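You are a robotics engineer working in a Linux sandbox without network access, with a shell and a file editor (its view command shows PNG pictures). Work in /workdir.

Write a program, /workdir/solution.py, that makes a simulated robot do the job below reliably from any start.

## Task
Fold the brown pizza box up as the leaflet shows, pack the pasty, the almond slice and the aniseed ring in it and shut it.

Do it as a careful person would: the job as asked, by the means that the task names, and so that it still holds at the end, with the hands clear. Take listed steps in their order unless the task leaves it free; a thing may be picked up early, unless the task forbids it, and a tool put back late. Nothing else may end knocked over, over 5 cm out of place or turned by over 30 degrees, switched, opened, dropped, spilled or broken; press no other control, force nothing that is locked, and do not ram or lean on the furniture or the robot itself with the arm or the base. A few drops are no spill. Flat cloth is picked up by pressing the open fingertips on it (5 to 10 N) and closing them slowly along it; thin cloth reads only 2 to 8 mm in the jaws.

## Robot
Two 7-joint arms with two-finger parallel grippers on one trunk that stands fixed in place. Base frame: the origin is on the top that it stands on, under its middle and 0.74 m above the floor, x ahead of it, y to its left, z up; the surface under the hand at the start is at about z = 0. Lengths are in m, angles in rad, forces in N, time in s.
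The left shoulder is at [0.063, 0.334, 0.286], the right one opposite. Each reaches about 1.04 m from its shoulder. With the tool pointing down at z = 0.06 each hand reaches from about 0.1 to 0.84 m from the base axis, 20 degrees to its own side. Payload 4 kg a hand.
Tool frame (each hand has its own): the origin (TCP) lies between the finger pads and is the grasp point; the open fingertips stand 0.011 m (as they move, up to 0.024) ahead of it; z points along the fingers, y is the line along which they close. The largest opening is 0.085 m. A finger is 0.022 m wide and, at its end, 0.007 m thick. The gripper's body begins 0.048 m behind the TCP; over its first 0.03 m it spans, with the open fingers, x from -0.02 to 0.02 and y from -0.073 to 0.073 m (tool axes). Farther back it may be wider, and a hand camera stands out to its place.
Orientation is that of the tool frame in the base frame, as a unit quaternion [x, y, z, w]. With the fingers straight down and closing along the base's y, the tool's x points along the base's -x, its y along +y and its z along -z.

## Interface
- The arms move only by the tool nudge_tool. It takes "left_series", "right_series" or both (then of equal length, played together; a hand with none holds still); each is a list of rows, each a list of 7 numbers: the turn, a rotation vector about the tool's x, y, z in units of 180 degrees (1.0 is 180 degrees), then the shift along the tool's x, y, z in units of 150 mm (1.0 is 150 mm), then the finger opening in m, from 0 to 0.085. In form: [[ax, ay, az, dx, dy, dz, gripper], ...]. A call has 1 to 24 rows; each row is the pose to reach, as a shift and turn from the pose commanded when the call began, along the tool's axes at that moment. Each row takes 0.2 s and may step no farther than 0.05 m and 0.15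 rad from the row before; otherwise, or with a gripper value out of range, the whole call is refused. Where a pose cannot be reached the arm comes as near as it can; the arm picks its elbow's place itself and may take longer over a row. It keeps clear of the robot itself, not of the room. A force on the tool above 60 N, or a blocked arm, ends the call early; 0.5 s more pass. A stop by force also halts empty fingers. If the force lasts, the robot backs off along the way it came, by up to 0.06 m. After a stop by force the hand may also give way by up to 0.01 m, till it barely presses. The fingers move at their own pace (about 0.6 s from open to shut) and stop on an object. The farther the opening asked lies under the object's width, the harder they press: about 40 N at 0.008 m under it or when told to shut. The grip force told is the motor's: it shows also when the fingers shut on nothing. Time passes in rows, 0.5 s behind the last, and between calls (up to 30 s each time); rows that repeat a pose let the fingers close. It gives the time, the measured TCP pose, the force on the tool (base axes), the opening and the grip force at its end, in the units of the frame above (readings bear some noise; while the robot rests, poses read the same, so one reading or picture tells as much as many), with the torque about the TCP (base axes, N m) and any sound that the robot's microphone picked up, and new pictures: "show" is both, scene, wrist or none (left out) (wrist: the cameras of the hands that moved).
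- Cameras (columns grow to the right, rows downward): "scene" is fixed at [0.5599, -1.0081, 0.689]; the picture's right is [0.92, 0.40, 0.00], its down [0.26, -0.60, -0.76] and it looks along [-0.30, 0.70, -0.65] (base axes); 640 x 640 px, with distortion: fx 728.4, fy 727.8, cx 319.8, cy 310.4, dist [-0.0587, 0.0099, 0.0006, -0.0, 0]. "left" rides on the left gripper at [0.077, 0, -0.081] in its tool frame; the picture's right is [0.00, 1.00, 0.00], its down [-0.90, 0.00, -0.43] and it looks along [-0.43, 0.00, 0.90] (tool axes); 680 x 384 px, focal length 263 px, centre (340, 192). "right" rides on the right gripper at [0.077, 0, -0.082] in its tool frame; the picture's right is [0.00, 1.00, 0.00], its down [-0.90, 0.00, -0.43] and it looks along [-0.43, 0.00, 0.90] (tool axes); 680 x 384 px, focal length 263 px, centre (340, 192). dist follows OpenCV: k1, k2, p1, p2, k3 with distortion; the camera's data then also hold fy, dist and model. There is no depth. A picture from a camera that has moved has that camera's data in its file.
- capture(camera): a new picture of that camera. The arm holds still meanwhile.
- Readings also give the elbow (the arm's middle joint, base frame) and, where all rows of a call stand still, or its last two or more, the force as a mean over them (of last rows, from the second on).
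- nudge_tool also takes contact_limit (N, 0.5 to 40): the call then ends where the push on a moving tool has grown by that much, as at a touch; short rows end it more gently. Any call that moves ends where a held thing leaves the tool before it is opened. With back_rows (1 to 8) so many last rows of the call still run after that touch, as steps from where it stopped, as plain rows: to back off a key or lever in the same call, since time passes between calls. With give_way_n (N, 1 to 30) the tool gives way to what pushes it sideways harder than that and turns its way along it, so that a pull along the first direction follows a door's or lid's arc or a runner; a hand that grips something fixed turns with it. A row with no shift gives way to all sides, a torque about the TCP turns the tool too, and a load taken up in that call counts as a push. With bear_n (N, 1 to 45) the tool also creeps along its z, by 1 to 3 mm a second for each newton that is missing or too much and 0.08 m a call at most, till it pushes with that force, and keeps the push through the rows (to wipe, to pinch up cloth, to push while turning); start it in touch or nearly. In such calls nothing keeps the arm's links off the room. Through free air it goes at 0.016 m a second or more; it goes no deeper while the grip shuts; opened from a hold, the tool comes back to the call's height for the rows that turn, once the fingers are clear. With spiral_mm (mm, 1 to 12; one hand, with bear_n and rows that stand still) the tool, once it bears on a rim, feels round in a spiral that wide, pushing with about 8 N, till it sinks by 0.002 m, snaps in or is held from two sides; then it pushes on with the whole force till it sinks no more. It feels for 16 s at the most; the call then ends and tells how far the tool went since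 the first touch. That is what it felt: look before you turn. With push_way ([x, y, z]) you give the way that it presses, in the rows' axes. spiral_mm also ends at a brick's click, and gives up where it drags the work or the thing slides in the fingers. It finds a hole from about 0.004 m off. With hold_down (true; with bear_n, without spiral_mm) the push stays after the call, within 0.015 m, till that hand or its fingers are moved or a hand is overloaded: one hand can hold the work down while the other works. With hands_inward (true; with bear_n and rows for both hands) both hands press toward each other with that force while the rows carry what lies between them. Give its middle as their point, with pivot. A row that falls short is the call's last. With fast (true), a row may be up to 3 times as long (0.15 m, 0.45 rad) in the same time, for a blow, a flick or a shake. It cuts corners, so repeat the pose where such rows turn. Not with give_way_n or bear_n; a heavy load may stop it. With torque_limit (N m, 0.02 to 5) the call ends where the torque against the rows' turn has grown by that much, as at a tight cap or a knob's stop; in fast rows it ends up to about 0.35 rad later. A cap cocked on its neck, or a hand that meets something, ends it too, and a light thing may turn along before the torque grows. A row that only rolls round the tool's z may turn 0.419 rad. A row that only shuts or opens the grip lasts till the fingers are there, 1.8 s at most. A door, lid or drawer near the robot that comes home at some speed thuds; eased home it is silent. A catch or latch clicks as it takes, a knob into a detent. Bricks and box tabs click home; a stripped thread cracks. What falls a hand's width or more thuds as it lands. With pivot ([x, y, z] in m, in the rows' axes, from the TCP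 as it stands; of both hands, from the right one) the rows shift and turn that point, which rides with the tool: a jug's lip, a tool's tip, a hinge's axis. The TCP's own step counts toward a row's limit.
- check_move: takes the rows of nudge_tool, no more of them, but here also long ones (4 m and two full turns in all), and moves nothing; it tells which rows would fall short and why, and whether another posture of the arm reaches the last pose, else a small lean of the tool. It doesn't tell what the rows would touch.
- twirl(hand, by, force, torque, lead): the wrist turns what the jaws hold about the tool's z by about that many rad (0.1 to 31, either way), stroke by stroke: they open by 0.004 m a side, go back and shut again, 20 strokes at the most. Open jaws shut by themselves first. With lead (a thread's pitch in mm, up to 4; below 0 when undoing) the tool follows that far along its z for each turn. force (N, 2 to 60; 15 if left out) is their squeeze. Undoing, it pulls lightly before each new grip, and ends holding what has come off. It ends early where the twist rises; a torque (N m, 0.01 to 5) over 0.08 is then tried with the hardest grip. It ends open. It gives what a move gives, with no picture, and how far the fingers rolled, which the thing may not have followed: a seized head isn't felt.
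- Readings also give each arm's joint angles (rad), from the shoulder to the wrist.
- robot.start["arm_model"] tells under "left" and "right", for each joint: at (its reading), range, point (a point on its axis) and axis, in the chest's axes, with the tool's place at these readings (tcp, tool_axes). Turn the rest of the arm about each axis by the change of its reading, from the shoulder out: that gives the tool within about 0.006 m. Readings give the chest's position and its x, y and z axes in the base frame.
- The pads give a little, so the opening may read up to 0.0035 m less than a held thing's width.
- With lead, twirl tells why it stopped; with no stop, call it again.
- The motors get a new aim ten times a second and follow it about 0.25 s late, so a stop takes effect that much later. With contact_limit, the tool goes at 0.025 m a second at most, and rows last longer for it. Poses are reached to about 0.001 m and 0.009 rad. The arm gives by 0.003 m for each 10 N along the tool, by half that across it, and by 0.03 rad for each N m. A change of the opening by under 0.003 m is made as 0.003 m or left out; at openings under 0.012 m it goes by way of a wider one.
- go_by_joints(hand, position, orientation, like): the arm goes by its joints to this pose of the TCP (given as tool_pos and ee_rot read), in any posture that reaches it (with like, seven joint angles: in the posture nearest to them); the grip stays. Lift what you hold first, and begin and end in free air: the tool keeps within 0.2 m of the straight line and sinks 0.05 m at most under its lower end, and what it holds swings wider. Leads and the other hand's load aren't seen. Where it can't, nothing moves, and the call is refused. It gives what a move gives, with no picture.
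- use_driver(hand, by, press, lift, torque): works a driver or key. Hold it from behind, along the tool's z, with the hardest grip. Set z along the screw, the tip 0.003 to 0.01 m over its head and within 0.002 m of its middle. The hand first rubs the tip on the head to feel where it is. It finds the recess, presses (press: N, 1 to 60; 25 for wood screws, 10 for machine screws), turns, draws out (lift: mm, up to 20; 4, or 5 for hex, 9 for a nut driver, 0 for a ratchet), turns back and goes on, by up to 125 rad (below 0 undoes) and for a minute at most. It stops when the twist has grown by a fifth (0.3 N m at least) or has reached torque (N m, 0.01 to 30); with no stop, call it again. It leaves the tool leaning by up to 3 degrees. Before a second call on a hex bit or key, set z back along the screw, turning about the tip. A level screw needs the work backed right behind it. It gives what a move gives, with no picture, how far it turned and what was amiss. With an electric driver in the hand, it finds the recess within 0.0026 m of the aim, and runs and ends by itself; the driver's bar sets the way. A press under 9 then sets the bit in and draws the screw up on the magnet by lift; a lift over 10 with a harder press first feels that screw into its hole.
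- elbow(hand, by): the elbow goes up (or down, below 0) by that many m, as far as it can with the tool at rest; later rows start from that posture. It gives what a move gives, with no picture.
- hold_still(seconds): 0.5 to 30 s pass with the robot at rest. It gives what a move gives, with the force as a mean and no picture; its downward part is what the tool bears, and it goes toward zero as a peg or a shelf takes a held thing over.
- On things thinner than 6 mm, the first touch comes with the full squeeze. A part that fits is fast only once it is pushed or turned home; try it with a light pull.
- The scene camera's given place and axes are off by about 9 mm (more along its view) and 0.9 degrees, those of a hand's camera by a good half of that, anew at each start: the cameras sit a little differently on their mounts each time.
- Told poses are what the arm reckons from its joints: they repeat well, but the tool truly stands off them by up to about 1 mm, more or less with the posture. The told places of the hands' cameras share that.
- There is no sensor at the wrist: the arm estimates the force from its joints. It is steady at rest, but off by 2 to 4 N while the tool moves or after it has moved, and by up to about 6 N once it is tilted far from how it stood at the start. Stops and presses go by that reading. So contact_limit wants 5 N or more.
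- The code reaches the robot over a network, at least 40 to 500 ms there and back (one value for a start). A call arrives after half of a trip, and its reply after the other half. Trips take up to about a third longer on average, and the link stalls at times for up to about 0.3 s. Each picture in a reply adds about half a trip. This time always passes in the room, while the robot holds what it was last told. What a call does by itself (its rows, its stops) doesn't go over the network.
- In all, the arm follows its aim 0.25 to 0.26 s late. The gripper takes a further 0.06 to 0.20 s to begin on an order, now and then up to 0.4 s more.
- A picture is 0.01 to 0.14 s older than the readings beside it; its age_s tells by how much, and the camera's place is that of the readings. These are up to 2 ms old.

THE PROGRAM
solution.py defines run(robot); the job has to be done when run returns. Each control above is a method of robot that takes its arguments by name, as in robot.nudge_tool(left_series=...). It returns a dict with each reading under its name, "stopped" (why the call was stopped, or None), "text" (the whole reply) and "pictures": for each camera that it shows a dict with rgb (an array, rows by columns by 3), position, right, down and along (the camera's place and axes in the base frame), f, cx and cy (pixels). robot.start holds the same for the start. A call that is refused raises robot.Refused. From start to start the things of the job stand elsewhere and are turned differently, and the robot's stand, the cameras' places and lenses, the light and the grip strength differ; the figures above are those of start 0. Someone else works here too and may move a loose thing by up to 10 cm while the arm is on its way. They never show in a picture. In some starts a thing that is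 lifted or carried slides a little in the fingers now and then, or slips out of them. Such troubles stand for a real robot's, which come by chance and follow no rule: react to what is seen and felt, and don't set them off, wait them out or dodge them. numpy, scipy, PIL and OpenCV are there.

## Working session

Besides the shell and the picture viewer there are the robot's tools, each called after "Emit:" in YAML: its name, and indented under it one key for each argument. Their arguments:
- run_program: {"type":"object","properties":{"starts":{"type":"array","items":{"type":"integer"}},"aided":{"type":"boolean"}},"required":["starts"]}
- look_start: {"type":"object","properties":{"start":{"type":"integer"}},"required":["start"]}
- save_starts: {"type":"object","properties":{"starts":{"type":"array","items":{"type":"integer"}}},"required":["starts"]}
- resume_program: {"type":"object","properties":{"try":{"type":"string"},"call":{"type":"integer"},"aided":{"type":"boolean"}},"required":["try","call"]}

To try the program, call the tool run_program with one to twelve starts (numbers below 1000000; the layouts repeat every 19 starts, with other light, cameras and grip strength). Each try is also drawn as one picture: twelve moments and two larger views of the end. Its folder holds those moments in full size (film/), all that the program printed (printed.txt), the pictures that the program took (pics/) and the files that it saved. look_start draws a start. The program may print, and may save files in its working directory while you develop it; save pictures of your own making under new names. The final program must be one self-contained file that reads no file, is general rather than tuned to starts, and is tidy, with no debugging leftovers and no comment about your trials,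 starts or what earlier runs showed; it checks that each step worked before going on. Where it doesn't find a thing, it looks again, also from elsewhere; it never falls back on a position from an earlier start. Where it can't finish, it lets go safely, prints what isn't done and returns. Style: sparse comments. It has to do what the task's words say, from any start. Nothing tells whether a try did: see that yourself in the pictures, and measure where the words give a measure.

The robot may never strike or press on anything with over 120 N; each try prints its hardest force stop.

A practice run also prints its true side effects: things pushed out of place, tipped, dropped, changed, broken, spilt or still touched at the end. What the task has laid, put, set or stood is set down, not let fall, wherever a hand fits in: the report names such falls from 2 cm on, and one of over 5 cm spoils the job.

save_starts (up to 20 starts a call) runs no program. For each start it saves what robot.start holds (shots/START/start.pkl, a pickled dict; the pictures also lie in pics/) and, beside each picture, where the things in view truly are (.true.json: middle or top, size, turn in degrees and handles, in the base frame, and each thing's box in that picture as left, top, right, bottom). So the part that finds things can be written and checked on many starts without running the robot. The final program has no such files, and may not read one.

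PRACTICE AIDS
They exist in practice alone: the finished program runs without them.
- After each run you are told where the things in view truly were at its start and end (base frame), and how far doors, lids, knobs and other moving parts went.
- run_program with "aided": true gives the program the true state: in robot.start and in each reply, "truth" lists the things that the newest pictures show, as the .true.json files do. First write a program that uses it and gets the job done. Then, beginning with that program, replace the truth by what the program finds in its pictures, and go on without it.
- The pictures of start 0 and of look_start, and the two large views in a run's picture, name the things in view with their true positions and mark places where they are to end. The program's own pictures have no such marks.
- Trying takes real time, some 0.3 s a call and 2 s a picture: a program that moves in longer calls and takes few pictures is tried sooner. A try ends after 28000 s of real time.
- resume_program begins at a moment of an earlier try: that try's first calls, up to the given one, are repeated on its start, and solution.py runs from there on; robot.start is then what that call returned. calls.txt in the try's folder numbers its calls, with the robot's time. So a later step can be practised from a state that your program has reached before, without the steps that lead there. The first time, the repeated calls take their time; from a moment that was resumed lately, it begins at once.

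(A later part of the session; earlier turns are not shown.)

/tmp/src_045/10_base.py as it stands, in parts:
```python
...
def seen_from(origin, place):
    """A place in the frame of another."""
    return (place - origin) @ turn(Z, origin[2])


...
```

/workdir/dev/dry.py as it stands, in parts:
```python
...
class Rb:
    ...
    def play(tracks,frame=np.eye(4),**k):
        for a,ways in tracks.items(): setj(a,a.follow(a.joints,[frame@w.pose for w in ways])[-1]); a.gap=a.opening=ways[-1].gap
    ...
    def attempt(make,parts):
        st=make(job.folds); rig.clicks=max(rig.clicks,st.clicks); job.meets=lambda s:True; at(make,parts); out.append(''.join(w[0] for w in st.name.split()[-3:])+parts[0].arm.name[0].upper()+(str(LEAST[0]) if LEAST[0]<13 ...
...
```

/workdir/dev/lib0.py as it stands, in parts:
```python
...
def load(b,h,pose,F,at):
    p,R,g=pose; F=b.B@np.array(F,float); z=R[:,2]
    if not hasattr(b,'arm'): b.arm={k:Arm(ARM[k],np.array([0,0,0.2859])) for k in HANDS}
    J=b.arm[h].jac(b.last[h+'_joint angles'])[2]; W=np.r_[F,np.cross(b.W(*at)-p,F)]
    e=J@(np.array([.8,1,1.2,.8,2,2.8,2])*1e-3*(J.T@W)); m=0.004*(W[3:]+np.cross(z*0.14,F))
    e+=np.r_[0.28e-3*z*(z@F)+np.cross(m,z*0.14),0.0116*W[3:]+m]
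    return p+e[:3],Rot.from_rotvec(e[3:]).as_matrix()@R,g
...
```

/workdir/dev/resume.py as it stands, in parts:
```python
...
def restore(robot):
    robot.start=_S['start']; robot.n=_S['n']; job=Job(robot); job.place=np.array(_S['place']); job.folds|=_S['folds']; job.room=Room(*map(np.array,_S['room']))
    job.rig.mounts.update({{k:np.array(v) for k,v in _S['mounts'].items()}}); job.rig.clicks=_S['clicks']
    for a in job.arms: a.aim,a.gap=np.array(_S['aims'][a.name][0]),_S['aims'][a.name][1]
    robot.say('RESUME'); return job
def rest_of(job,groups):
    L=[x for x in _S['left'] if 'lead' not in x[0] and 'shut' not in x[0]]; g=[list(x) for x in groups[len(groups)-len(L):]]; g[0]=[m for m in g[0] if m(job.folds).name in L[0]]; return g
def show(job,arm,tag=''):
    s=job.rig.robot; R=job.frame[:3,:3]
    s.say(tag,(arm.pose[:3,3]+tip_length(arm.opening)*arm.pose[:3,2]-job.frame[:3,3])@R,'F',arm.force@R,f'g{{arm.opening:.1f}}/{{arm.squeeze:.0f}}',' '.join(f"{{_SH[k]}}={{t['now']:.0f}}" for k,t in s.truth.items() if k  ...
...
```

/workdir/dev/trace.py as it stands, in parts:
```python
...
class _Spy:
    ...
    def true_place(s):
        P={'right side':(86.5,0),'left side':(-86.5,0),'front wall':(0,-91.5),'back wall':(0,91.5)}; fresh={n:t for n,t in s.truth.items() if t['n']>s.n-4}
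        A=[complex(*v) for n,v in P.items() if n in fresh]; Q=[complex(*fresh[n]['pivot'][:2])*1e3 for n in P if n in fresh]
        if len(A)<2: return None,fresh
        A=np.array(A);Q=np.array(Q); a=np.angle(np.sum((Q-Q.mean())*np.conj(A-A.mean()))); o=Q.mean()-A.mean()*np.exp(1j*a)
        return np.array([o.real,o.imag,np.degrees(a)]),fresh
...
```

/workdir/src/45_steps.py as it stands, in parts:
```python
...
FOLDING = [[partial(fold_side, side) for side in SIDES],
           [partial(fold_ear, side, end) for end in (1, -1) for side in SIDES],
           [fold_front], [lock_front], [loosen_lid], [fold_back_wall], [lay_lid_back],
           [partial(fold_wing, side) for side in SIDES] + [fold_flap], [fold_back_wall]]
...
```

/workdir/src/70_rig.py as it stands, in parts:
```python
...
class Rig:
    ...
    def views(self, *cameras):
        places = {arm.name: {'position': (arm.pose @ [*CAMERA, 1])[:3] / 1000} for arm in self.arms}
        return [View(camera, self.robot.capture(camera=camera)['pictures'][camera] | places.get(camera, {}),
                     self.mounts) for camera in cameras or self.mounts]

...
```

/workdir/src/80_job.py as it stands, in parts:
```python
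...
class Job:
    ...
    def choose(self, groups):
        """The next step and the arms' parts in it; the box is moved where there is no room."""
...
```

```bash
cd /workdir; cat src/80_job.py; cat dev/trace.py; cat dev/build.sh dev/tr.sh
```

```text
# ---------------------------------------------------------------- the job

class Job:
    def __init__(self, robot):
        self.rig = Rig(robot)
        self.arms = self.rig.arms
        self.troubles = (Failed, robot.Refused)
        self.place, self.room = None, None
        self.folds = dict.fromkeys(list(PANELS)[1:], 0)
        self.packed = {}

    @property
    def frame(self):
        return on_table(self.place)

    @property
    def solids(self):
        return self.room.solids + [solid._replace(pose=self.frame @ solid.pose) for solid in box_solids(self.folds)]

    @property
    def corners(self):
        corners = box_corners(self.folds)
        return carried(self.frame, np.vstack([corners['floor'], corners['lid']]))

    def viewpoints(self, arm, target, height, solids):
        """Postures from which a hand's camera looks down on a point, the most upright first."""
        poses = []
        for tilt, aside, toward, side in itertools.product((15, 0), (0, 70, 140, 220), range(0, 360, 45),
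                                                           range(0, 360, 30)):
            axes = down(side, -tilt, side)
            camera = np.array([*target[:2] + aside * ray(toward), height])
            poses.append((aside - tilt, pose_of(camera - axes @ CAMERA, axes)))
        joints, spare = arm.posture(np.array([pose for _, pose in sorted(poses, key=lambda pair: pair[0])]))
        balls, other = arm.balls(joints, 85), self.rig.other(arm)
        spare = np.min([2 * spare, clearance(*balls, solids), apart(balls, other.balls(other.rest, 85))], 0)
        if spare.max() < 30:
            raise Failed('there is no place to look from')
        return joints[spare >= 30]

    def look_from(self, arm, target, height, solids, roll=None):
        postures = self.viewpoints(arm, target, height, solids)
        roll = arm.joints[6] if roll is None else roll
        posture = postures[(abs(postures[:, 6] - roll) + np.linspace(0, 2, len(postures))).argmin()]
        self.rig.bring({arm: (posture, 85)}, solids)
        return self.rig.views(arm.name)

    def survey(self):
        """Finds everything on the table, and from the flat blank how the cameras truly sit."""
        rig = self.rig
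        middle = np.mean([arm.pose[:3, 3] for arm in self.arms], 0) * [0.6, 1, 0]
        for arm in self.arms:
            rig.nudge(arm, max(0, 310 - arm.pose[2, 3]) * Z)
        unknown = ROBOT_BODY + [TABLE_TOP._replace(pose=shifted(TABLE_TOP.pose, 265 * Z))]
        for height, roll in ((440, 1.3), (480, 0.8), (410, 1.8)):
            rig.mounts.update({camera: np.zeros(6) for camera in rig.mounts})
            views = rig.views('left', 'right')
            rig.bring({}, unknown)
            views += rig.views()
            self.place = search_box(views, middle, (500, 650, 180), self.folds)
            for arm, sign in itertools.product(self.arms, (-1, 1)):
                views += self.look_from(arm, self.frame @ (0, 70, 0, 1), height, unknown, sign * roll)
            wrong, doubt, self.place = fit_blank(views, self.place)
            self.room = search_room(views, self.place)
            if self.room and doubt < 1 and wrong < 0.012:
                for arm in self.arms[::-1]:
                    views += self.look_from(arm, self.frame @ (0, 30, 0, 1), 240, self.solids, 0)
                self.place, _, _ = fit_box(views, self.place, self.folds, {}, list(rig.mounts), (8, 4, 3))
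                if misfit(views[-2:], self.place, self.folds) < 0.02:
                    return
        raise Failed('the flat box, the board or the leaflet is not in sight')

    def measure(self, views, changed=()):
        """Updates the box's place and folds; the changed groups of folds may stand anyhow."""
        doubts = {name: 4 for name, angle in self.folds.items() if angle not in (0, 90)}
        loose = [names for names in (HINGED_LID, *WINGS) if names[-1] in doubts and names not in changed]
        for arm in [None, *sorted(self.arms, key=lambda arm: norm(arm.pose[:2, 3] - self.place[:2]))]:
            if arm:
                views = views + self.look_from(arm, self.frame @ (0, 70, 0, 1), 400, self.solids)
            for reach, groups in ((0, [*changed]), (160, [*changed, *loose])):
                place = search_box(views, self.place, (reach, reach, 45), self.folds) if reach else self.place
                unknown = doubts | {name: 20 for names in groups for name in names}
                place, folds, doubt = fit_box(views, place, self.folds, unknown)
                if groups:
                    folds = scan_folds(views, place, self.folds, groups, self.room)
                    place, folds, doubt = fit_box(views, place, folds, unknown)
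                if doubt < 0.6 and misfit(views, place, folds, self.room) < 0.015:
                    self.place, self.folds = place, folds
                    return
        raise Failed('the box is not in sight')

    def confirm(self, arm):
        if misfit(self.rig.views(arm.name, 'scene'), self.place, self.folds, self.room) > 0.03:
            raise Failed('the box has moved')

    def slide(self, merit, suits):
        """Moves the box by its walls to a place that suits, if there is one."""
        way = plan_slide(merit, suits, self.place, self.folds, self.arms, self.room)
        while way is not None and len(way) > 1:
            part, count = plan_hold([self.place, *way[1:]], self.folds, self.arms, self.room)
            if not part:
                raise Failed('no hand can move the box')
            arm, (above, *along) = part.arm, part.ways[:count + 1]
            self.rig.bring({arm: (part.joints, above.gap)}, self.solids)
            self.confirm(arm)
            self.rig.play({arm: along[:1]})
            self.rig.nudge(arm, gap=0)
            self.rig.play({arm: [grip._replace(pose=shifted(grip.pose, Z), gap=0) for grip in along]}, stride=12)
            self.place, way = way[count - 1], way[count - 1:]
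            self.rig.nudge(arm, gap=above.gap)
            self.rig.nudge(arm, 60 * Z)
            self.measure(self.rig.views())

    def choose(self, groups):
        """The next step and the arms' parts in it; the box is moved where there is no room."""
        def first_step(place):
            for make, step in steps.items():
                if parts := plan_step(step, self.arms, on_table(place), self.room, least):
                    return make, parts
            return None

        steps = {make: make(self.folds) for make in groups[0]}
        can_slide = max(self.folds[name + ' side'] for name in SIDES.values()) > 75
        for least, slide in itertools.product((13, 8, 3), (can_slide, False)):
            if found := first_step(self.place):
                return found
            if slide:
                self.slide(partial(room_ahead, groups, self.folds, self.arms, self.room, least + 2), first_step)
        raise Failed('there is no room to ' + steps[groups[0][0]].name)

    def attempt(self, make, parts):
        """Carries a step out and sees that it worked."""
        rig, planned = self.rig, self.corners
        rig.bring({part.arm: (part.joints, part.ways[0].gap) for part in parts}, self.solids)
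        self.measure(rig.views())
        if norm(self.corners - planned).max() > 25:
            raise Failed('the box has moved')
        step = make(self.folds)
        tracks = {part.arm: moves[part.number].ways for part, moves in zip(parts, (step.moves, step.helps))}
        if held := holds_still(parts[-1].ways):
            (worker, work), (holder, holding) = tracks.items()
            rig.play({holder: holding[:2]}, self.frame)
            self.confirm(worker)
        try:
            if held:
                rig.play({holder: holding[2:]}, self.frame)
                rig.feel_through(worker, work, self.frame)
                rig.play({holder: holding[::-1]}, self.frame)
            else:
                rig.play(tracks, self.frame)
        except self.troubles:
            rig.let_go()
        self.folds = step.stages[-1]
        self.measure(rig.views(), step.wanted)
        if not self.meets(step):
            raise Failed('could not ' + step.name)

    def meets(self, step):
        return self.rig.clicks >= step.clicks and all(low <= sum(self.folds[name] for name in names) <= high
                                                      for names, (low, high) in step.wanted.items())

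    def persist(self, action, tries):
        """Repeats an action that fails, each time with the hands freed and a new look at the box."""
        for _ in range(tries - 1):
            try:
                return action()
            except self.troubles:
                self.rig.let_go()
                self.measure(self.rig.views())
        return action()

    def fold(self, groups=FOLDING):
        def next_step():
            make, parts = self.choose(groups + SHUTTING)
            self.attempt(make, parts)
            return make

        while groups:
            done = self.persist(next_step, 5)
            groups = [group for group in ([make for make in groups[0] if make is not done], *groups[1:]) if group]

    def shut(self):
        def lower_and_press():
            if not self.meets(lower_lid(self.folds)):
                self.attempt(*self.choose(SHUTTING))
            self.attempt(*self.choose(SHUTTING[1:]))

        self.persist(lower_and_press, 5)

    def level(self, place):
        """The height of what a pastry lies on at a place."""
        if (abs(seen_from(self.room.board, place)[:2]) < (62, 134)).all():
            return 12
        return CARD if (abs(seen_from(self.place, place)[:2]) < 90).all() else 0

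    def find_foods(self, targets):
        """Looks from above some points, then from beside them, for the pastries that are not packed."""
        loose = {}
        for aside, target in itertools.product(((0, 0), (70, 70), (-70, -70)), targets):
            arm = min(self.arms, key=lambda arm: norm(arm.shoulder[:2] - target[:2]))
            [view] = self.look_from(arm, target[:2] + aside, 290, self.solids)
            board, score = search_board([view], self.room.board, 130, self.place, self.folds)
            if score > 1.3:
                self.room.board = board
            for food in [food for food in FOODS if food not in loose | self.packed]:
                place = search_food(view, food, target[:2] + aside, 150, self.level(target), self.room)
                if place is None:
                    continue
                spot = seen_from(self.place, place)
                if abs(carried(on_table(spot), food.outline(0))[:, :2] - (0, 4)).max() < 78:
                    self.packed[food] = spot
                else:
                    loose[food] = place
            if len(loose | self.packed) == len(FOODS):
                return loose
        raise Failed('a pastry is not in sight')

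    def carry(self, food, loose):
        """Lays a pastry into the box."""
        def planned(box):
            high = [solid._replace(pose=on_table(box) @ solid.pose)
                    for solid in box_solids(self.folds) if solid.pose[2, 3] > 45]
            return plan_carry(food, loose, level, self.packed, box, self.arms, self.room.solids[1:] + high)

        def nearness(boxes):
            return -norm((on_table(boxes) @ (0, -150, 0, 1))[:, :2] - place[:2]) / 10

        rig, place, level = self.rig, loose[food], self.level(loose[food])
        if not planned(self.place):
            self.slide(nearness, planned)
        if not (part := planned(self.place)):
            raise Failed(f'there is no room to carry the {food.name}')
        arm, (above, close, *lower), (*over, lay, away) = part.arm, part.ways[:6], part.ways[6:]
        rig.bring({arm: (part.joints, above.gap)}, self.solids)
        rig.play({arm: [close]})
        seen = search_food(*rig.views(arm.name), food, place, 40, level, self.room)
        if seen is None or norm(offset := (seen - place) * [1, 1, 0]) > 9:
            raise Failed(f'the {food.name} has moved')
        rig.nudge(arm, offset)
        rig.play({arm: lower}, pose_of(offset, np.eye(3)), stride=1.2, contact_limit=6)
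        rig.grip_gently(arm, lay.gap)
        for ways in (over[:1], over[1:], [lay]):
            rig.play({arm: [way._replace(gap=arm.gap) for way in ways]}, stride=18, carrying=True)
        rig.nudge(arm, gap=arm.gap + 12)
        rig.play({arm: [away._replace(gap=arm.gap)]})

    def pack(self):
        """Packs the pastries in their order, save where one lies in another's way."""
        def pack_one():
            hands = [arm.pose[:3, 3] for arm in self.arms if arm.pose[2, 3] < 120 and arm.gap > 20]
            loose = self.find_foods([*hands, self.room.board, self.place])
            if loose:
                self.carry(max((food for food in FOODS if food in loose),
                               key=lambda food: bool(grips_on(food, loose))), loose)
            return loose

        for _ in range(9):
            if not self.persist(pack_one, 6):
                return
        raise Failed('the pastries do not stay in the box')

    def leave(self):
        with contextlib.suppress(*self.troubles):
            self.rig.let_go()
            if self.room:
                self.rig.bring({}, self.solids)


def run(robot):
    job = Job(robot)
    tasks = [('find the things', job.survey), ('fold the box', job.fold),
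             ('pack the pastries', job.pack), ('shut the box', job.shut)]
    try:
        while tasks:
            tasks[0][1]()
            tasks.pop(0)
    except job.troubles as trouble:
        print(f'Stopped: {trouble}. Not done: {", ".join(name for name, _ in tasks)}.')
    job.leave()


# ======== development tracing (not part of the final program)
import pickle as _pk, traceback as _tb
np.set_printoptions(precision=1, suppress=True, linewidth=220)
_SH={'inner wall':'iw','rim':'wt','front wall':'fw','right front ear':'rfe','left front ear':'lfe','right back ear':'rbe','left back ear':'lbe','right side':'rs','left side':'ls','back wall':'bw','lid':'lid','flap':'flap','right wing':'rw','left wing':'lw','right tab':'rt','left tab':'lt'}
_TN={'wall top':'rim','lid flap':'flap','right lid wing':'right wing','left lid wing':'left wing'}
class _Spy:
    def __init__(s, robot):
        s.r=robot; s.start=robot.start; s.Refused=robot.Refused; s.log=[]; s.n=0; s.t=0; s.truth={}; s.lines=[]; s.snaps=[]; s.pics=0
    def __getattr__(s, name):
        def call(**kw):
            s.n+=1
            try: r=getattr(s.r,name)(**kw)
            except s.Refused as e: s.say('REFUSED',name,e); raise
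            s.t=r.get('t',s.t); s.pics+=name=='capture'
            tr={_TN.get(n:=t['name'].replace('brown pizza box ',''),n):t|{'n':s.n} for t in r.get('truth',[])}; s.truth.update(tr)
            s.log.append({k:v for k,v in r.items() if k not in('pictures','truth')}|{'call':name,'kw':kw,'n':s.n,'truth':tr})
            ex=[l for l in r['text'].split('\n') if any(k in l for k in ('stopped','reach','heard'))]
            if ex: s.say('  !',*[l[:150] for l in ex])
            return r
        return call
    def say(s,*a):
        s.lines.append(f'#{s.n} {s.t:.0f}s '+' '.join(map(str,a))); open('trace.txt','w').write('\n'.join(s.lines)+'\n')
    def true_place(s):
        P={'right side':(86.5,0),'left side':(-86.5,0),'front wall':(0,-91.5),'back wall':(0,91.5)}; fresh={n:t for n,t in s.truth.items() if t['n']>s.n-4}
        A=[complex(*v) for n,v in P.items() if n in fresh]; Q=[complex(*fresh[n]['pivot'][:2])*1e3 for n in P if n in fresh]
        if len(A)<2: return None,fresh
        A=np.array(A);Q=np.array(Q); a=np.angle(np.sum((Q-Q.mean())*np.conj(A-A.mean()))); o=Q.mean()-A.mean()*np.exp(1j*a)
        return np.array([o.real,o.imag,np.degrees(a)]),fresh
def _state(job,names=()):
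    s=job.rig.robot; p,fresh=s.true_place()
    return f"{job.place} err{wrap(job.place-p) if p is not None else ''} "+' '.join(f"{_SH[n]}={a:.0f}"+(f"({fresh[n]['now']:.0f})" if n in fresh and abs(fresh[n]['now']-a)>1.5 else '') for n,a in job.folds.items() if n in names or n in fresh and abs(fresh[n]['now']-a)>7)
def _wrap(name,before=None,after=None):
    f=getattr(Job,name)
    def g(job,*a,**k):
        if before: before(job,*a,**k)
        try: r=f(job,*a,**k)
        except Exception as e: job.rig.robot.say('  EXC in',name,repr(e)[:200]); raise
        if after: after(job,r,*a,**k)
        return r
    setattr(Job,name,g)
def _snap(job,tag,**more):
    s=job.rig.robot
    s.snaps.append(dict(tag=tag,n=s.n,pics=s.pics,place=job.place.tolist(),folds={k:float(v) for k,v in job.folds.items()},mounts={k:v.tolist() for k,v in job.rig.mounts.items()},room=[job.room.table.tolist(),job.room.board.tolist(),job.room.leaflet.tolist()],clicks=job.rig.clicks,true=s.true_place(),**more))
    _pk.dump((s.log,s.snaps),open('log.pkl','wb'))
def _way(p): w=p.ways[len(p.ways)//2]; z=w.pose[:3,2]; return f"{p.arm.name[0]}:at{p.ways[0].at[:2].round()} tilt{np.degrees(np.arccos(-z[2])):.0f}@{np.degrees(np.arctan2(-z[1],-z[0])):.0f} cam{np.degrees(np.arctan2(w.pose[1,0],w.pose[0,0])):.0f}"
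_wrap('survey',after=lambda j,r:(j.rig.robot.say('SURVEY',_state(j),'board',j.room.board,'leaflet',j.room.leaflet,*j.rig.mounts.values()),_snap(j,'survey')))
_wrap('choose',before=lambda j,g:_snap(j,'choose',left=[[m(j.folds).name for m in x] for x in g]))
_wrap('attempt',before=lambda j,m,parts:j.rig.robot.say('STEP',m(j.folds).name,*map(_way,parts)),after=None)
_wrap('meets',after=lambda j,r,st:j.rig.robot.say('   ',r,_state(j,sum(st.wanted,()))))
_wrap('confirm');_wrap('carry')
_wrap('slide',before=lambda j,*a:j.rig.robot.say('SLIDE'),after=lambda j,r,*a:j.rig.robot.say('   ',_state(j)))
_wrap('measure',before=lambda j,v,names=():_snap(j,'measure',views=len(v),names=list(names)),after=lambda j,r,v,names=():(_snap(j,'measured'),not names and j.folds['lid']+j.folds['back wall']>40 and j.rig.robot.say('    pre',_state(j,('back wall','lid','right wing','left wing')))))
_wrap('look_from',before=lambda j,arm,t,h,*a:j.room and any(j.folds.values()) and j.rig.robot.say('  look',arm.name,h))
_sf=search_food
def search_food(v,food,*a):
    r=_sf(v,food,*a); t=_SPY[0].truth.get(food.name)
    if r is not None: _SPY[0].lines[-1]+=f" {food.name[:3]}{r.round()}"+(f"e{r[:2]-np.array(t['centre'][:2])*1e3}" if t else '')
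    return r
_wrap('pack',before=lambda j:(_snap(j,'pack'),j.rig.robot.say('PACK')))
_SPY=[]
_gg=Rig.grip_gently
def _g(r,arm,w): _gg(r,arm,w); r.robot.say(f'   grip {arm.gap:.1f} {arm.squeeze}')
Rig.grip_gently=_g
_vw=Rig.views
def _v(r,*c):
    V=_vw(r,*c)
    for v,l in zip(V,r.robot.log[-len(V):]): l['told']=v.told
    return V
Rig.views=_v
_ft=Rig.play
def _p(r,tracks,frame=np.eye(4),**k):
    _ft(r,tracks,frame,**k)
    for arm,w in tracks.items():
        if w[-1].check=='grip': r.robot.lines[-1]+=f' g{arm.opening:.1f}'
        elif w[-1].check:
            way=moved(w[-1],frame); al=way.force/norm(way.force); r.robot.lines[-1]+=f" [{((arm.pose@np.linalg.inv(way.pose)@[*way.at,1])[:3]-way.at)@al:.1f} {-arm.force@al:.0f}N]"
Rig.play=_p
_nt=Rig.note
def _n(r,reply):
    _nt(r,reply); r.robot.log[-1]['aims']={a.name:(a.aim,a.gap) for a in r.arms}; return reply
Rig.note=_n
_run=run
def run(robot):
    spy=_Spy(robot); _SPY.append(spy)
    try: _run(spy)
    except Exception: spy.say(_tb.format_exc()[-700:])
    _pk.dump((spy.log,spy.snaps),open('log.pkl','wb'))
cd /workdir; cat src/*.py "$@" dev/trace.py > solution.py
# unusual lines of a trace with the line before
for d in "$@"; do echo "== $d"; grep -B1 "EXC\|False\|REFUSED\|stopped\|reach\|Trace\|Error" /workdir/runs/$d/trace.txt | grep -v "^--\|EXC in attempt Failed('could not\|EXC in confirm" | cut -c1-${W:-190} | head -${N:-14}; done
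```

```bash
cd /workdir; cat dev/resume.py dev/x3.py dev/x4.py dev/lg.py dev/ed.py; cat dev/v0.py; ls runs | tail -20
```

```text
# resume.py RUN CALL xfile : builds solution.py with restore(robot)->job at that call
exec(open('/workdir/dev/v0.py').read())
import os
log,snaps,_=runlog(sys.argv[1]); n=int(sys.argv[2]); s=[s for s in snaps if s['n']<=n][-1]
d=glob.glob(f'/workdir/runs/{sys.argv[1]}*')[0]; st=pickle.load(open(f"/workdir/shots/{int(d.split('start')[-1])%19}/start.pkl",'rb'))
arms=[Arm(h,st) for h in('left','right')]
for l in log:
    if l['n']>n or l['call']=='capture': continue
    last=l
    for a in arms:
        a.read(l); k=l['kw']
        if 'aims' in l: a.aim,a.gap=l['aims'][a.name]; continue
        if l['call']=='go_by_joints' and k['hand']==a.name: a.aim=pose_of(np.array(k['position'])*1e3,Rotation.from_quat(k['orientation']).as_matrix())
        if a.name+'_series' in k: r=np.array(k[a.name+'_series'][-1]); a.aim=a.aim@pose_of(r[3:6]*150,Rotation.from_rotvec(r[:3]*np.pi).as_matrix()); a.gap=r[6]*1e3
        if l['stopped']: a.aim=a.pose
J=lambda x: json.loads(json.dumps(x,default=lambda o:o.tolist()))
left=[x for x in snaps if x['n']<=n and 'left' in x][-1]['left']
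state=J(dict({k:s[k] for k in('place','folds','mounts','room','clicks','tag')},left=left,n=n,aims={a.name:(a.aim,a.gap) for a in arms},start={k:v for k,v in last.items() if k.startswith(('left_','right_','chest'))}|{'arm_model':st['arm_model']}))
open('/tmp/restore.py','w').write(f'''

_S={state!r}
def restore(robot):
    robot.start=_S['start']; robot.n=_S['n']; job=Job(robot); job.place=np.array(_S['place']); job.folds|=_S['folds']; job.room=Room(*map(np.array,_S['room']))
    job.rig.mounts.update({{k:np.array(v) for k,v in _S['mounts'].items()}}); job.rig.clicks=_S['clicks']
    for a in job.arms: a.aim,a.gap=np.array(_S['aims'][a.name][0]),_S['aims'][a.name][1]
    robot.say('RESUME'); return job
def rest_of(job,groups):
    L=[x for x in _S['left'] if 'lead' not in x[0] and 'shut' not in x[0]]; g=[list(x) for x in groups[len(groups)-len(L):]]; g[0]=[m for m in g[0] if m(job.folds).name in L[0]]; return g
def show(job,arm,tag=''):
    s=job.rig.robot; R=job.frame[:3,:3]
    s.say(tag,(arm.pose[:3,3]+tip_length(arm.opening)*arm.pose[:3,2]-job.frame[:3,3])@R,'F',arm.force@R,f'g{{arm.opening:.1f}}/{{arm.squeeze:.0f}}',' '.join(f"{{_SH[k]}}={{t['now']:.0f}}" for k,t in s.truth.items() if k in _WATCH and t['n']==s.n))
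''')
os.system('sh /workdir/dev/build.sh /tmp/restore.py '+' '.join(sys.argv[3:]))
def run(robot):
    job=restore(robot)
    try:
        if 'lead' not in _S['left'][0][0] and 'shut' not in _S['left'][0][0]:
            if _S['tag']!='pack': job.fold(rest_of(job,FOLDING))
            job.pack()
        job.shut()
    finally: job.leave()
_WATCH=('front wall','rim','inner wall')
class Done(Exception): pass
def run(robot):
    job=restore(robot); rig=job.rig; n=[0]; play=rig.play; ft=rig.feel_through
    def feel(arm,ways,frame):
        def slow(tracks,frame,**k):
            for w in tracks[arm]:
                play({arm:[w]},frame); show(job,arm,f'{w.at} {w.force} lead{(arm.aim-arm.pose)[:3,3]@job.frame[:3,:3]}')
        rig.play=slow; ft(arm,ways[:13],frame); raise Done
    rig.feel_through=feel
    try: job.attempt(*job.choose(rest_of(job,FOLDING)))
    except Done: rig.views()
import sys,pickle,glob,numpy as np
np.set_printoptions(precision=1,suppress=True,linewidth=220)
d=glob.glob(f'/workdir/runs/{sys.argv[1]}*')[0]
log,snaps=pickle.load(open(d+'/log.pkl','rb'))
a,b=int(sys.argv[2]),int(sys.argv[3])
for r in log:
    if a<=r['n']<=b and 'left_tool_pos' in r and r['call']!='capture':
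        sn=[s for s in snaps if s['n']<r['n']]; p=np.array(sn[-1]['place']) if sn else np.zeros(3)
        c,s=np.cos(np.radians(p[2])),np.sin(np.radians(p[2])); R=np.array([[c,-s,0],[s,c,0],[0,0,1]])
        o=f"#{r['n']} {r['t']:.0f} {r['call'][:5]} "
        for h in('left','right'):
            if h+'_series' in r['kw'] or r['kw'].get('hand')==h or len(sys.argv)>4:
                o+=f" {h[0]}{len(r['kw'].get(h+'_series',[]))}:{(np.array(r[h+'_tool_pos'])*1e3-p*[1,1,0])@R} F{np.array(r[h+'_ft_force'])@R} g{r[h+'_finger_gap']*1e3:.0f}/{r[h+'_finger_force']:.0f}"
                if len(sys.argv)>4 and sys.argv[4]=='q': o+=str(np.round(r[h+'_joint angles'],2).tolist())
        print(o,(r['stopped'] or '')[:60])
def sub(p,a,b):
    import glob
    p=glob.glob('/workdir/src/'+p+'*')[0] if p[0].isdigit() else '/workdir/'+p
    s=open(p).read(); assert s.count(a)>=1,(p,a); open(p,'w').write(s.replace(a,b))
def between(p,a,b,new):
    import glob
    p=glob.glob('/workdir/src/'+p+'*')[0]; s=open(p).read(); i=s.index(a); j=s.index(b,i+1) if b else len(s); open(p,'w').write(s[:i]+new+s[j:])
import sys,pickle,time,glob,json
sys.path.insert(0,'/workdir/dev')
exec(''.join(open(f).read() for f in sorted(glob.glob('/workdir/src/*.py'))))
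from maps import T
np.set_printoptions(precision=2,suppress=True,linewidth=200)
def pl(t): return np.array([t['centre'][0]*1e3,t['centre'][1]*1e3,t['yaw']])
def mounts0(): return {k:np.zeros(6) for k in ('left','right','scene')}
def loadview(f,M):
    j=json.load(open(f[:-4]+'.json')); j['rgb']=cv2.imread(f)[...,::-1]; v=View(f.split('_')[-1][:-4],j,M); v.rgb=j['rgb']; v.f=f; return v
def draw(v,place,folds,k=2):
    im=cv2.resize(v.rgb[...,::-1],None,fx=k,fy=k,interpolation=cv2.INTER_CUBIC)
    for c in box_corners(folds).values(): cv2.polylines(im,[np.int32(16*((v.pixels(carried(on_table(place),c[len(c)//2:]))+.5)*k-.5))],1,(0,255,0),1,cv2.LINE_AA,4)
    return im
def runlog(run):
    d=glob.glob(f'/workdir/runs/{run}*')[0] if '_' not in run else '/workdir/runs/'+run
    log,snaps=pickle.load(open(d+'/log.pkl','rb')); caps=[l for l in log if l['call']=='capture']; F=sorted(glob.glob(d+'/pics/*.png'),key=lambda f:int(f.split('/')[-1].split('_')[0]))[-len(caps):]
    def views(a,b,M):
        V=[loadview(f,M) for f in F[a:b]]
        for v,l in zip(V,caps[a:b]): v.told=l['told']; v.n=l['n']; v.truth=l['truth']
        return V
    return log,snaps,views
def unsnap(s): return np.array(s['place']),s['folds'],{k:np.array(v) for k,v in s['mounts'].items()},Room(*map(np.array,s['room']))
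041_start1
042_start1
043_start1
044_start0
044_start17
044_start4
045_start0
045_start10
045_start11
045_start17
045_start2
045_start4
046_start4
047_start10
047_start11
047_start16
047_start17
047_start2
047_start9
048_start16
```

```bash
cd /workdir; cat runs/045_start0/trace.txt | cut -c1-230
```

```text
#23 78s SURVEY [ 263.3 -376.6   23.2] err[ 0.6 -0.6  0.1]  board [ 497.9 -469.1  -28.3] leaflet [422.2 -45.7 -31. ] [ 3.8 -2.  -4.3 -0.1  0.3 -0.1] [ 4.2 -3.2  1.6 -0.5 -1.1 -0.2] [ 0.4 -0.4  6.3 -0.  -1.   0.2]
#23 78s STEP fold up the right side r:at[133.   0.] tilt13@-68 cam-91 l:at[ 0. 50.] tilt38@90 cam-0 [0.4 7N] [0.4 16N] [-0.0 16N] [-1.7 24N]
#43 121s     True [ 263.2 -377.5   23. ] err[ 0.7 -0.5  0. ] rs=95(92)
#43 121s SLIDE [ 263.2 -347.5   89. ] 12
#54 162s     [ 262.9 -348.1   89.1] err[0.4 0.4 0. ] 
#54 162s STEP fold up the left side r:at[-133.  -50.] tilt5@-180 cam-90 l:at[25.  0.] tilt38@-0 cam0 [0.3 7N] [1.1 14N] [0.1 15N] [-0.5 21N]
#72 201s     True [ 262.8 -350.2   89.2] err[ 0.3 -1.7  0.2] ls=94(92)
#72 201s STEP turn in the right back ear l:at[134. 118.] tilt12@-45 cam-91 r:at[-13. -43.] tilt20@-120 cam-120
#85 227s     True [ 262.9 -349.    89.1] err[ 0.1 -0.2 -0.3] rbe=88(83)
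#85 227s STEP turn in the left back ear r:at[-133.  118.] tilt25@-135 cam-87 l:at[25.  0.] tilt20@-0 cam-90
#97 250s     True [ 266.6 -346.3   88.8] err[ 0.1 -0.8  0.4] lbe=90(88)
#97 250s STEP turn in the right front ear l:at[ 136. -118.] tilt0@-180 cam-90 r:at[-25.   0.] tilt38@180 cam180
#109 275s     True [ 267.  -345.4   88.8] err[0.5 0.1 0.4] rfe=88(84)
#109 275s STEP turn in the left front ear r:at[-136. -118.] tilt0@-180 cam-90 l:at[25.  0.] tilt20@-0 cam-90
#122 299s     True [ 267.  -346.1   88.5] err[ 0.5 -0.6  0.1] lfe=88(84)
#122 299s STEP roll in the front wall r:at[   0. -181.] tilt15@-90 cam0 l:at[22. 25.] tilt38@30 cam-150 [0.4 8N] [0.5 10N] g9.4 g9.4
#140 342s     True [ 268.3 -346.7   88.4] err[ 1.5 -1.2 -0.2] fw=92(89) wt=90(76) iw=90(103)
#140 342s STEP click the tabs home r:at[  0. -86.] tilt0@-180 cam0 l:at[22. 25.] tilt38@30 cam-150
#148 356s   ! heard: click, click
#152 358s     True [ 267.  -346.6   88.5] err[ 0.5 -1.1  0.1] lbe=98(88)
#152 358s SLIDE [ 282.  -481.6    4.5] 15
#164 393s     [ 282.  -482.5    4.5] err[-0.8 -0.8 -0.2] lbe=98(88)
#164 393s STEP lift the lid off the table l:at[ 35. 344.] tilt5@90 cam-0 r:at[ 22. -25.] tilt20@-30 cam60 [-0.0 9N] [1.2 7N]
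#181 420s     True [ 283.7 -481.4    4.7] err[0.8 0.9 0.1] bw=0 lid=13
#181 420s STEP fold up the back wall l:at[  0. 339.] tilt44@90 cam0 r:at[-22. -25.] tilt38@-150 cam-150
#194 450s     True [ 283.7 -481.8    5. ] err[0.7 0.4 0.5] bw=36 lid=36 lbe=97(88)
#194 450s STEP lay the lid back l:at[  0. 173.] tilt20@90 cam0 r:at[-22. -25.] tilt38@-150 cam-150
#200 459s     pre [ 283.5 -481.7    4.8] err[0.5 0.6 0.3] bw=37 lid=35 rw=0 lbe=98(88) lw=0
#207 472s     True [ 283.2 -481.8    4.7] err[0.7 0.5 0.1] bw=3 lid=16 lbe=100(88)
#207 472s STEP crease the right wing r:at[120. 190.] tilt5@-0 cam-90 l:at[-30. 235.] tilt38@150 cam-30 [0.3 7N] [1.2 13N] [0.2 15N] [2.0 10N]
#223 503s     True [ 283.2 -482.2    4.7] err[0.9 0.3 0.3] rw=56(52) lbe=100(88)
#223 503s STEP fold in the flap l:at[-35. 342.] tilt5@90 cam-0 r:at[ -0. 175.] tilt38@-90 cam180 [0.1 11N] [1.5 16N] [0.2 16N] [2.5 5N]
#243 542s     True [ 283.3 -482.6    4.9] err[0.8 0.5 0.2] flap=98(94) lbe=99(88)
#243 542s SLIDE [ 283.3 -482.6   -7.1] 3
#254 578s     [ 283.2 -483.2   -6.8] err[0.2 0.3 0.1] lbe=99(88)
#254 578s STEP crease the left wing l:at[-120.  228.] tilt13@112 cam-91 r:at[ 30. 195.] tilt38@-30 cam-120 [0.2 10N] [1.0 15N] [0.2 17N] [2.4 8N]
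#270 603s     True [ 283.5 -483.    -7.2] err[ 0.4 -0.1  0.1] lbe=96(88) lw=55(51)
#270 603s STEP fold up the back wall l:at[  0. 306.] tilt44@90 cam0 r:at[-13. -43.] tilt38@-120 cam-120
#285 650s     True [ 283.8 -482.1   -7.3] err[0.8 1.9 0.1] bw=46 lid=31(28) flap=102(94) lbe=96(88)
#285 650s   look right 290
#289 662s FOOD pasty [ 459.2 -543.2  -28.1] err [ 0.2 -1.2 -0.1]
#298 679s    grip 34.2 5.5
#303 688s   look right 290
#306 692s FOOD pasty [ 320.5 -488.   -98.1] err [-0.5 -1.  -0.1]
#306 692s   look right 290
#308 695s FOOD almond slice [ 498.1 -468.7  151.9] err [ -0.9   0.3 179.9]
#315 708s    grip 36.6 3.2
#321 719s   look right 290
#324 724s FOOD almond slice [ 242.9 -506.1  -96.7] err [   0.9   -0.1 -179.7]
#324 724s   look right 290
#326 727s FOOD aniseed ring [ 539.6 -394.7   20. ] err [ 0.6 -0.7 48. ]
#338 760s    grip 49.1 3.7
#344 772s   look right 290
#347 782s FOOD aniseed ring [ 254.8 -437.6  174.1] err [-1.2 -0.6 94.1]
#347 782s SLIDE [ 343.8 -362.1   82.7] 16
#358 814s     pre [ 345.5 -363.5   82.8] err[ 2.5 -0.5  0.3] bw=43(44) lid=28 rw=52 lbe=96(88) lw=54
#358 814s     [ 345.5 -363.5   82.8] err[ 2.5 -0.5  0.3] lbe=96(88)
#358 814s STEP lead the wings into the box l:at[126. 148.] tilt22@42 cam176 r:at[-125.  148.] tilt22@138 cam-176
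#364 825s     pre [ 342.6 -362.6   82.4] err[-0.3  0.3 -0.3] bw=43(44) lid=29(27) flap=104(94) rw=48(52) lbe=96(88) lw=52(51)
#369 833s     True [ 343.7 -361.2   81.2] err[-0.2  0.4 -0. ] bw=90 lid=60(63) rw=85(87) lw=87
#369 833s STEP press the lid shut r:at[ 0. -5.] tilt0@-180 cam180
#375 844s   look right 400
#378 854s   look left 400
#382 871s     pre [ 343.9 -361.6   81.3] err[0.1 0.1 0. ] bw=87 lid=64 rw=87 lw=87
#388 885s     True [ 343.4 -361.6   81.2] err[-0.9  0.2 -0.1] bw=91 lid=88(91)
```

```bash
cd /workdir; cut -c1-200 runs/048_start16/trace.txt; echo; cut -c1-210 runs/047_start9/trace.txt | head -60
```

```text
#171 0s RESUME
#171 0s STEP roll in the front wall r:at[   0. -181.] tilt15@-90 cam0 l:at[-12.  43.] tilt38@120 cam120
#182 393s [   0. -181.   65.] [0. 0. 0.] lead[-0.1  0.3  0.1] [   0.2 -158.9   66.8] F [-0.2 -0.7  1.6] g44.7/0 iw=0 wt=0 fw=0
#183 394s [   0. -180.    8.] [0. 0. 0.] lead[ 0.2  0.5 -0.2] [  -0.2 -158.1   10.1] F [-0.1 -1.3  2.2] g44.7/0 iw=0 wt=0 fw=0 [-0.1 8N]
#184 395s [   0. -179.    0.] [ 0.  0. -7.] lead[ 0.2  0.3 -2.8] [  -1.  -156.1    2.1] F [-2.   0.5  8.1] g45.2/1 iw=0 wt=0 fw=0
#185 396s [   0. -178.    0.] [ 0.  0. -1.] lead[ 0.5 -0.3 -0.4] [  -0.7 -155.1    2.1] F [-0.1  0.9  1.8] g44.7/0 iw=0 wt=0 fw=0
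#186 396s [   0. -174.    0.] [ 0.  0. -1.] lead[-0.6  0.8 -0.6] [   0.5 -152.2    2.4] F [ 0.4 -3.6  4. ] g45.2/1 iw=0 wt=0 fw=0
#187 397s [   0.  -171.5    0. ] [ 0.  5. -1.] lead[-0.4  1.8 -0.9] [  -0.6 -147.7    2.3] F [ 0.5 -4.9  4.3] g45.5/2 iw=0 wt=0 fw=0 [1.8 8N]
#188 398s [   0.  -171.5    0. ] [0. 9. 0.] lead[-1.1  3.9 -1. ] [  -0.6 -147.4    2.6] F [ 0.7 -8.2  3.9] g46.1/3 iw=0 wt=0 fw=0
#189 399s [   0.  -171.5    5. ] [ 0.  9. -0.] lead[-1.1  5.3 -0.5] [  -0.6 -147.1    7.2] F [ -0.9 -10.1   2.3] g46.4/5 iw=1 wt=2 fw=2
#190 400s [   0.  -170.3   14.5] [0.  9.1 0.1] lead[-1.2  4.7 -0.5] [  -0.6 -145.4   16.7] F [-1.2 -9.5  2.4] g46.4/4 iw=5 wt=5 fw=6
#191 401s [   0.  -166.4   27.6] [ 0.   9.1 -0.2] lead[-1.2  4.2 -1.4] [  -0.6 -140.8   30.4] F [ 0.8 -8.3  2. ] g46.1/4 iw=9 wt=10 fw=11
#192 402s [   0.  -162.    37.7] [ 0.   9.  -1.5] lead[-1.2  3.9 -0.4] [  -0.6 -136.3   39.1] F [ 0.4 -8.   3. ] g46.1/3 iw=11 wt=13 fw=16
#193 402s [   0.  -155.5   48.3] [ 0.   8.7 -2.9] lead[ 0.3 -0.2 -0.1] [  -2.2 -125.5   48.8] F [ 1.  -2.7  0.2] g44.7/0 iw=-1 wt=-2 fw=2
#194 403s [   0.  -146.4   58.7] [ 0.   8.  -4.4] lead[ 0.1 -0.6 -0.2] [  -2.1 -116.4   58.8] F [-0.3  0.9  1.4] g44.7/0 iw=-1 wt=-2 fw=2
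#194 403s   EXC in attempt Done()

#23 87s SURVEY [ 176.1 -214.6   33.7] err[ 0.3 -0.6 -0.2]  board [ 407.  -505.4  -31.9] leaflet [482.7 -94.3 -45.6] [ 5.7  1.8  3.2 -0.5  0.1 -0.1] [-1.3 -1.5 -1.5  0.2  0.6  0.4] [-2.5 -4.6  5.7  0.4 -0.2 -0.2
#23 87s STEP fold up the right side l:at[133.  25.] tilt24@79 cam-88 r:at[ 13. -43.] tilt38@-60 cam-60 [0.3 9N] [0.2 12N] [0.1 13N] [-2.3 20N]
#45 133s     True [ 177.6 -214.8   34.6] err[ 2.6  0.4 -0. ] rs=98(93)
#45 133s SLIDE
#58 176s     [ 193.2 -140.2   34.4] err[ 1.2 -0.7 -0.3] 
#58 176s STEP fold up the left side l:at[-133.   25.] tilt13@112 cam-91 r:at[ 22. -25.] tilt38@-30 cam-30 [0.3 8N] [0.7 15N] [0.1 15N] [-2.1 21N]
#79 214s     True [ 192.3 -139.7   34.2] err[-0.2 -0.7 -0. ] ls=92
#79 214s STEP turn in the right back ear l:at[136. 118.] tilt0@-180 cam-90 r:at[ -0. -50.] tilt38@-90 cam-90
#96 245s     True [ 192.8 -139.2   33.8] err[ 0.3  0.  -0.4] rbe=90(86)
#96 245s STEP turn in the left back ear l:at[-136.  118.] tilt12@-90 cam-90 r:at[ -0. -50.] tilt38@-90 cam-90
#111 270s     True [ 214.  -148.6   28.3] err[-0.2 -0.6  0.2] lbe=76(11)
#111 270s STEP turn in the right front ear r:at[ 136. -118.] tilt0@-180 cam-90 l:at[-22.  25.] tilt20@150 cam-120
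#126 300s     True [ 214.9 -147.1   28.4] err[0.7 0.9 0.3] rfe=84 lbe=75(11)
#126 300s STEP turn in the left front ear l:at[-144. -118.] tilt25@-0 cam0 r:at[-12.  43.] tilt20@120 cam30
#145 349s     True [ 216.4 -142.2   32.5] err[ 0.2 -0.7 -0. ] lfe=103(97) lbe=74(11)
#145 349s STEP roll in the front wall r:at[   0. -181.] tilt18@-56 cam3 l:at[13. 43.] tilt20@60 cam60
#152 371s   look left 400 [-0.3 10N] [1.1 7N] g9.4 g9.4
#171 420s   look left 400
#175 435s     True [ 217.1 -142.5   32.5] err[ 1.1 -1.   0.1] fw=92(90) wt=90(75) iw=90(104) lbe=73(11)
#175 435s STEP click the tabs home l:at[  0. -86.] tilt0@-180 cam0 r:at[-12.  43.] tilt20@120 cam30
#189 476s   ! heard: click, click
#193 478s     True [ 215.9 -143.2   32.4] err[-0.1 -1.7 -0. ] lbe=71(11)
#193 478s SLIDE
#207 524s     [ 246.9 -397.8    8.1] err[-0.8 -0.3 -0.1] lbe=71(11)
#207 524s STEP lift the lid off the table l:at[ 35. 344.] tilt5@90 cam-0 r:at[25.  0.] tilt20@-0 cam0 [-0.3 8N] [1.1 7N]
#226 554s     False [ 247.2 -397.1    8. ] err[-0.8  0.4 -0.3] bw=2(-0) lid=2(4) lbe=70(11)
#226 554s   EXC in attempt Failed('could not lift the lid off the table')
#230 558s STEP lift the lid off the table l:at[ 35. 344.] tilt5@90 cam-0 r:at[25.  0.] tilt20@-0 cam0 [-0.2 9N] [0.1 8N]
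#247 582s     True [ 247.5 -397.4    8. ] err[-0.5  0.1 -0.2] bw=2(-0) lid=6(8) lbe=68(11)
#247 582s STEP fold up the back wall l:at[  0. 343.] tilt44@90 cam180 r:at[ -0. -50.] tilt20@-90 cam-90
#258 608s   ! stopped in row 22 (right hand): the force on the tool passed its limit at 60 N (the readings are from after the stop); the commanded pose is now the m
#263 610s   look right 400
#264 610s REFUSED go_by_joints it found no way there; nothing moved
#268 632s   look left 400
#272 651s     False [ 251.1 -413.2    7.7] err[-0.1  0.8 -0.2] bw=-27(-0) lid=66(27) flap=0(61) lbe=67(11)
#272 651s   EXC in attempt Failed('could not fold up the back wall')
#276 658s SLIDE
#289 700s   look right 400
#292 711s     [ 236.4 -412.5    1.4] err[ 0.9  1.3 -0.1] bw=-22(-1) lid=55(27) flap=0(61) rbe=77(86) lbe=66(11)
#292 711s STEP fold up the back wall l:at[  9. 300.] tilt49@124 cam90 r:at[ -0. -50.] tilt20@-90 cam-90
#310 748s   look right 400
#315 771s   look left 400
#319 790s     False [ 235.6 -413.2    1.3] err[ 0.4  0.5 -0. ] bw=-22(-0) lid=48(16) flap=0(46) lbe=66(11)
#319 790s   EXC in attempt Failed('could not fold up the back wall')
#323 797s STEP fold up the back wall l:at[  9. 332.] tilt49@124 cam18 r:at[ -0. -50.] tilt20@-90 cam-90
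#341 835s     False [ 235.4 -413.1    1.3] err[0.  0.8 0. ] bw=-30 lid=61(19) flap=0(61)
#341 835s   EXC in attempt Failed('could not fold up the back wall')
#345 841s STEP fold up the back wall l:at[  9. 312.] tilt49@124 cam18 r:at[ -0. -50.] tilt20@-90 cam-90
#360 864s     False [ 235.5 -413.1    1.2] err[ 0.1  1.1 -0. ] bw=-30 lid=60(19) flap=0(61)
#360 864s   EXC in attempt Failed('could not fold up the back wall')
#364 870s STEP fold up the back wall l:at[  9. 312.] tilt49@124 cam18 r:at[ -0. -50.] tilt20@-90 cam-90
#379 893s     False [ 235.3 -413.1    1.2] err[-0.1  1.1 -0. ] bw=-30 lid=61(19) flap=0(61)
#379 893s   EXC in attempt Failed('could not fold up the back wall')
```

```bash
cd /workdir; cat > /tmp/a.py <<'E'
import pickle,glob
for d in sorted(glob.glob('runs/04[57]_start*')):
    log,snaps=pickle.load(open(d+'/log.pkl','rb'))
    o={}
    for l in log:
        if l['call']!='capture': continue
        for k,t in l['truth'].items():
            if 'ear' in k and t['now']<-5: o.setdefault(k,[]).append(round(t['now']))
    print(d,{k:v[-1] for k,v in o.items()})
E
python /tmp/a.py; python dev/lg.py 047_start9 100 111 a; python - <<'E'
import pickle
log,snaps=pickle.load(open('/workdir/runs/047_start9/log.pkl','rb'))
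for l in log:
    if 100<=l['n']<=111: print(l['n'],{k:round(t['now']) for k,t in l['truth'].items() if k in('left back ear','left side')})
print(log[100]['truth'].get('left back ear'))
E
```

```text
runs/045_start0 {'right back ear': -36, 'right front ear': -36, 'left front ear': -33, 'left back ear': -33}
runs/045_start10 {'right back ear': -35, 'right front ear': -35}
runs/045_start11 {'right back ear': -27, 'right front ear': -27, 'left back ear': -37, 'left front ear': -37}
runs/045_start17 {'right back ear': -38, 'right front ear': -38}
runs/045_start2 {'right back ear': -40, 'right front ear': -40, 'left front ear': -37, 'left back ear': -37}
runs/045_start4 {'left front ear': -37, 'left back ear': -37, 'right back ear': -39, 'right front ear': -39}
runs/047_start10 {'right back ear': -36, 'right front ear': -36, 'left back ear': -35, 'left front ear': -35}
runs/047_start11 {'right back ear': -41, 'right front ear': -41, 'left front ear': -32, 'left back ear': -32}
runs/047_start16 {'left back ear': -40, 'left front ear': -40, 'right back ear': -39, 'right front ear': -39}
runs/047_start17 {'right back ear': -38, 'right front ear': -38, 'left front ear': -38, 'left back ear': -38}
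runs/047_start2 {'right back ear': -39, 'right front ear': -39, 'left front ear': -39, 'left back ear': -38}
runs/047_start9 {'right back ear': -39, 'right front ear': -39, 'left back ear': -39, 'left front ear': -39}
#102 256 nudge  l0:[-133.9  114.6   86. ] F[ 0.2 -0.4  0.4] g0/30 r4:[ -1.3 -56.1  34.8] F[ 2.1 -1.1  0.7] g0/31 
#105 258 nudge  l0:[-133.9  114.6   86. ] F[ 0.5 -0.3  0.4] g0/30 r4:[ -0.4 -55.7  28.1] F[ 5.1  0.2 25.9] g0/28 
#106 264 nudge  l24:[-60.7  87.7  36. ] F[-8.9 32.2  9.1] g0/30 r0:[  4.6 -67.9  29.4] F[  6.9 -18.9  33. ] g0/29 
#107 268 nudge  l18:[-65.  113.5  86.3] F[-0.9  0.3 -0.5] g0/29 r0:[  3.7 -62.9  28.1] F[  8.4 -10.4  26.8] g0/29 
#108 270 nudge  l0:[-64.8 112.9  85.6] F[-1.1 -0.1 -0.5] g0/30 r8:[ -0.8 -56.1 101. ] F[ 1.9 -2.3 -0.1] g0/32 
100 {'left back ear': -39, 'left side': 93}
101 {'left back ear': -39, 'left side': 93}
102 {'left back ear': -39, 'left side': 93}
103 {'left back ear': -39, 'left side': 93}
104 {'left back ear': -39, 'left side': 93}
105 {'left back ear': -39, 'left side': 93}
106 {'left back ear': 42, 'left side': 101}
107 {'left back ear': 11, 'left side': 93}
108 {'left back ear': 11, 'left side': 93}
109 {'left back ear': 11, 'left side': 93}
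110 {'left back ear': 11, 'left side': 93}
111 {'left back ear': 11, 'left side': 93}
{'name': 'brown pizza box left back ear', 'centre': [0.051, -0.108, 0.021], 'handles': [[0.036, -0.104, 0.014]], 'moves': 'turns', 'axis': [-0.04, -0.03, -1.0], 'pivot': [0.072, -0.114, 0.021], 'now': -39.2, 'shut_open': [90.0, 0.0], 'n': 101}
```

```bash
cd /workdir; cat > dev/x4.py <<'E'
_WATCH=('left back ear','left side')
class Done(Exception): pass
def run(robot):
    job=restore(robot); rig=job.rig; n=[0]; play=rig.play; ft=rig.feel_through
    def feel(arm,ways,frame):
        def slow(tracks,frame,**k):
            for w in tracks[arm]:
                play({arm:[w]},frame); show(job,arm,f'{w.at} {w.force} box{seen_from(job.place,robot.true_place()[0])}'); rig.views(arm.name)
        rig.play=slow; ft(arm,ways[:9],frame); raise Done
    rig.feel_through=feel
    try: job.attempt(*job.choose(rest_of(job,FOLDING)))
    except Done: rig.views()
E
python dev/resume.py 047_start9 96 dev/x4.py; sed -n 95,98p runs/047_start9/calls.txt | cut -c1-100
```

```text
95 245.4 s capture
96 245.8 s capture
97 251.6 s go_by_joints
98 252.5 s go_by_joints
```

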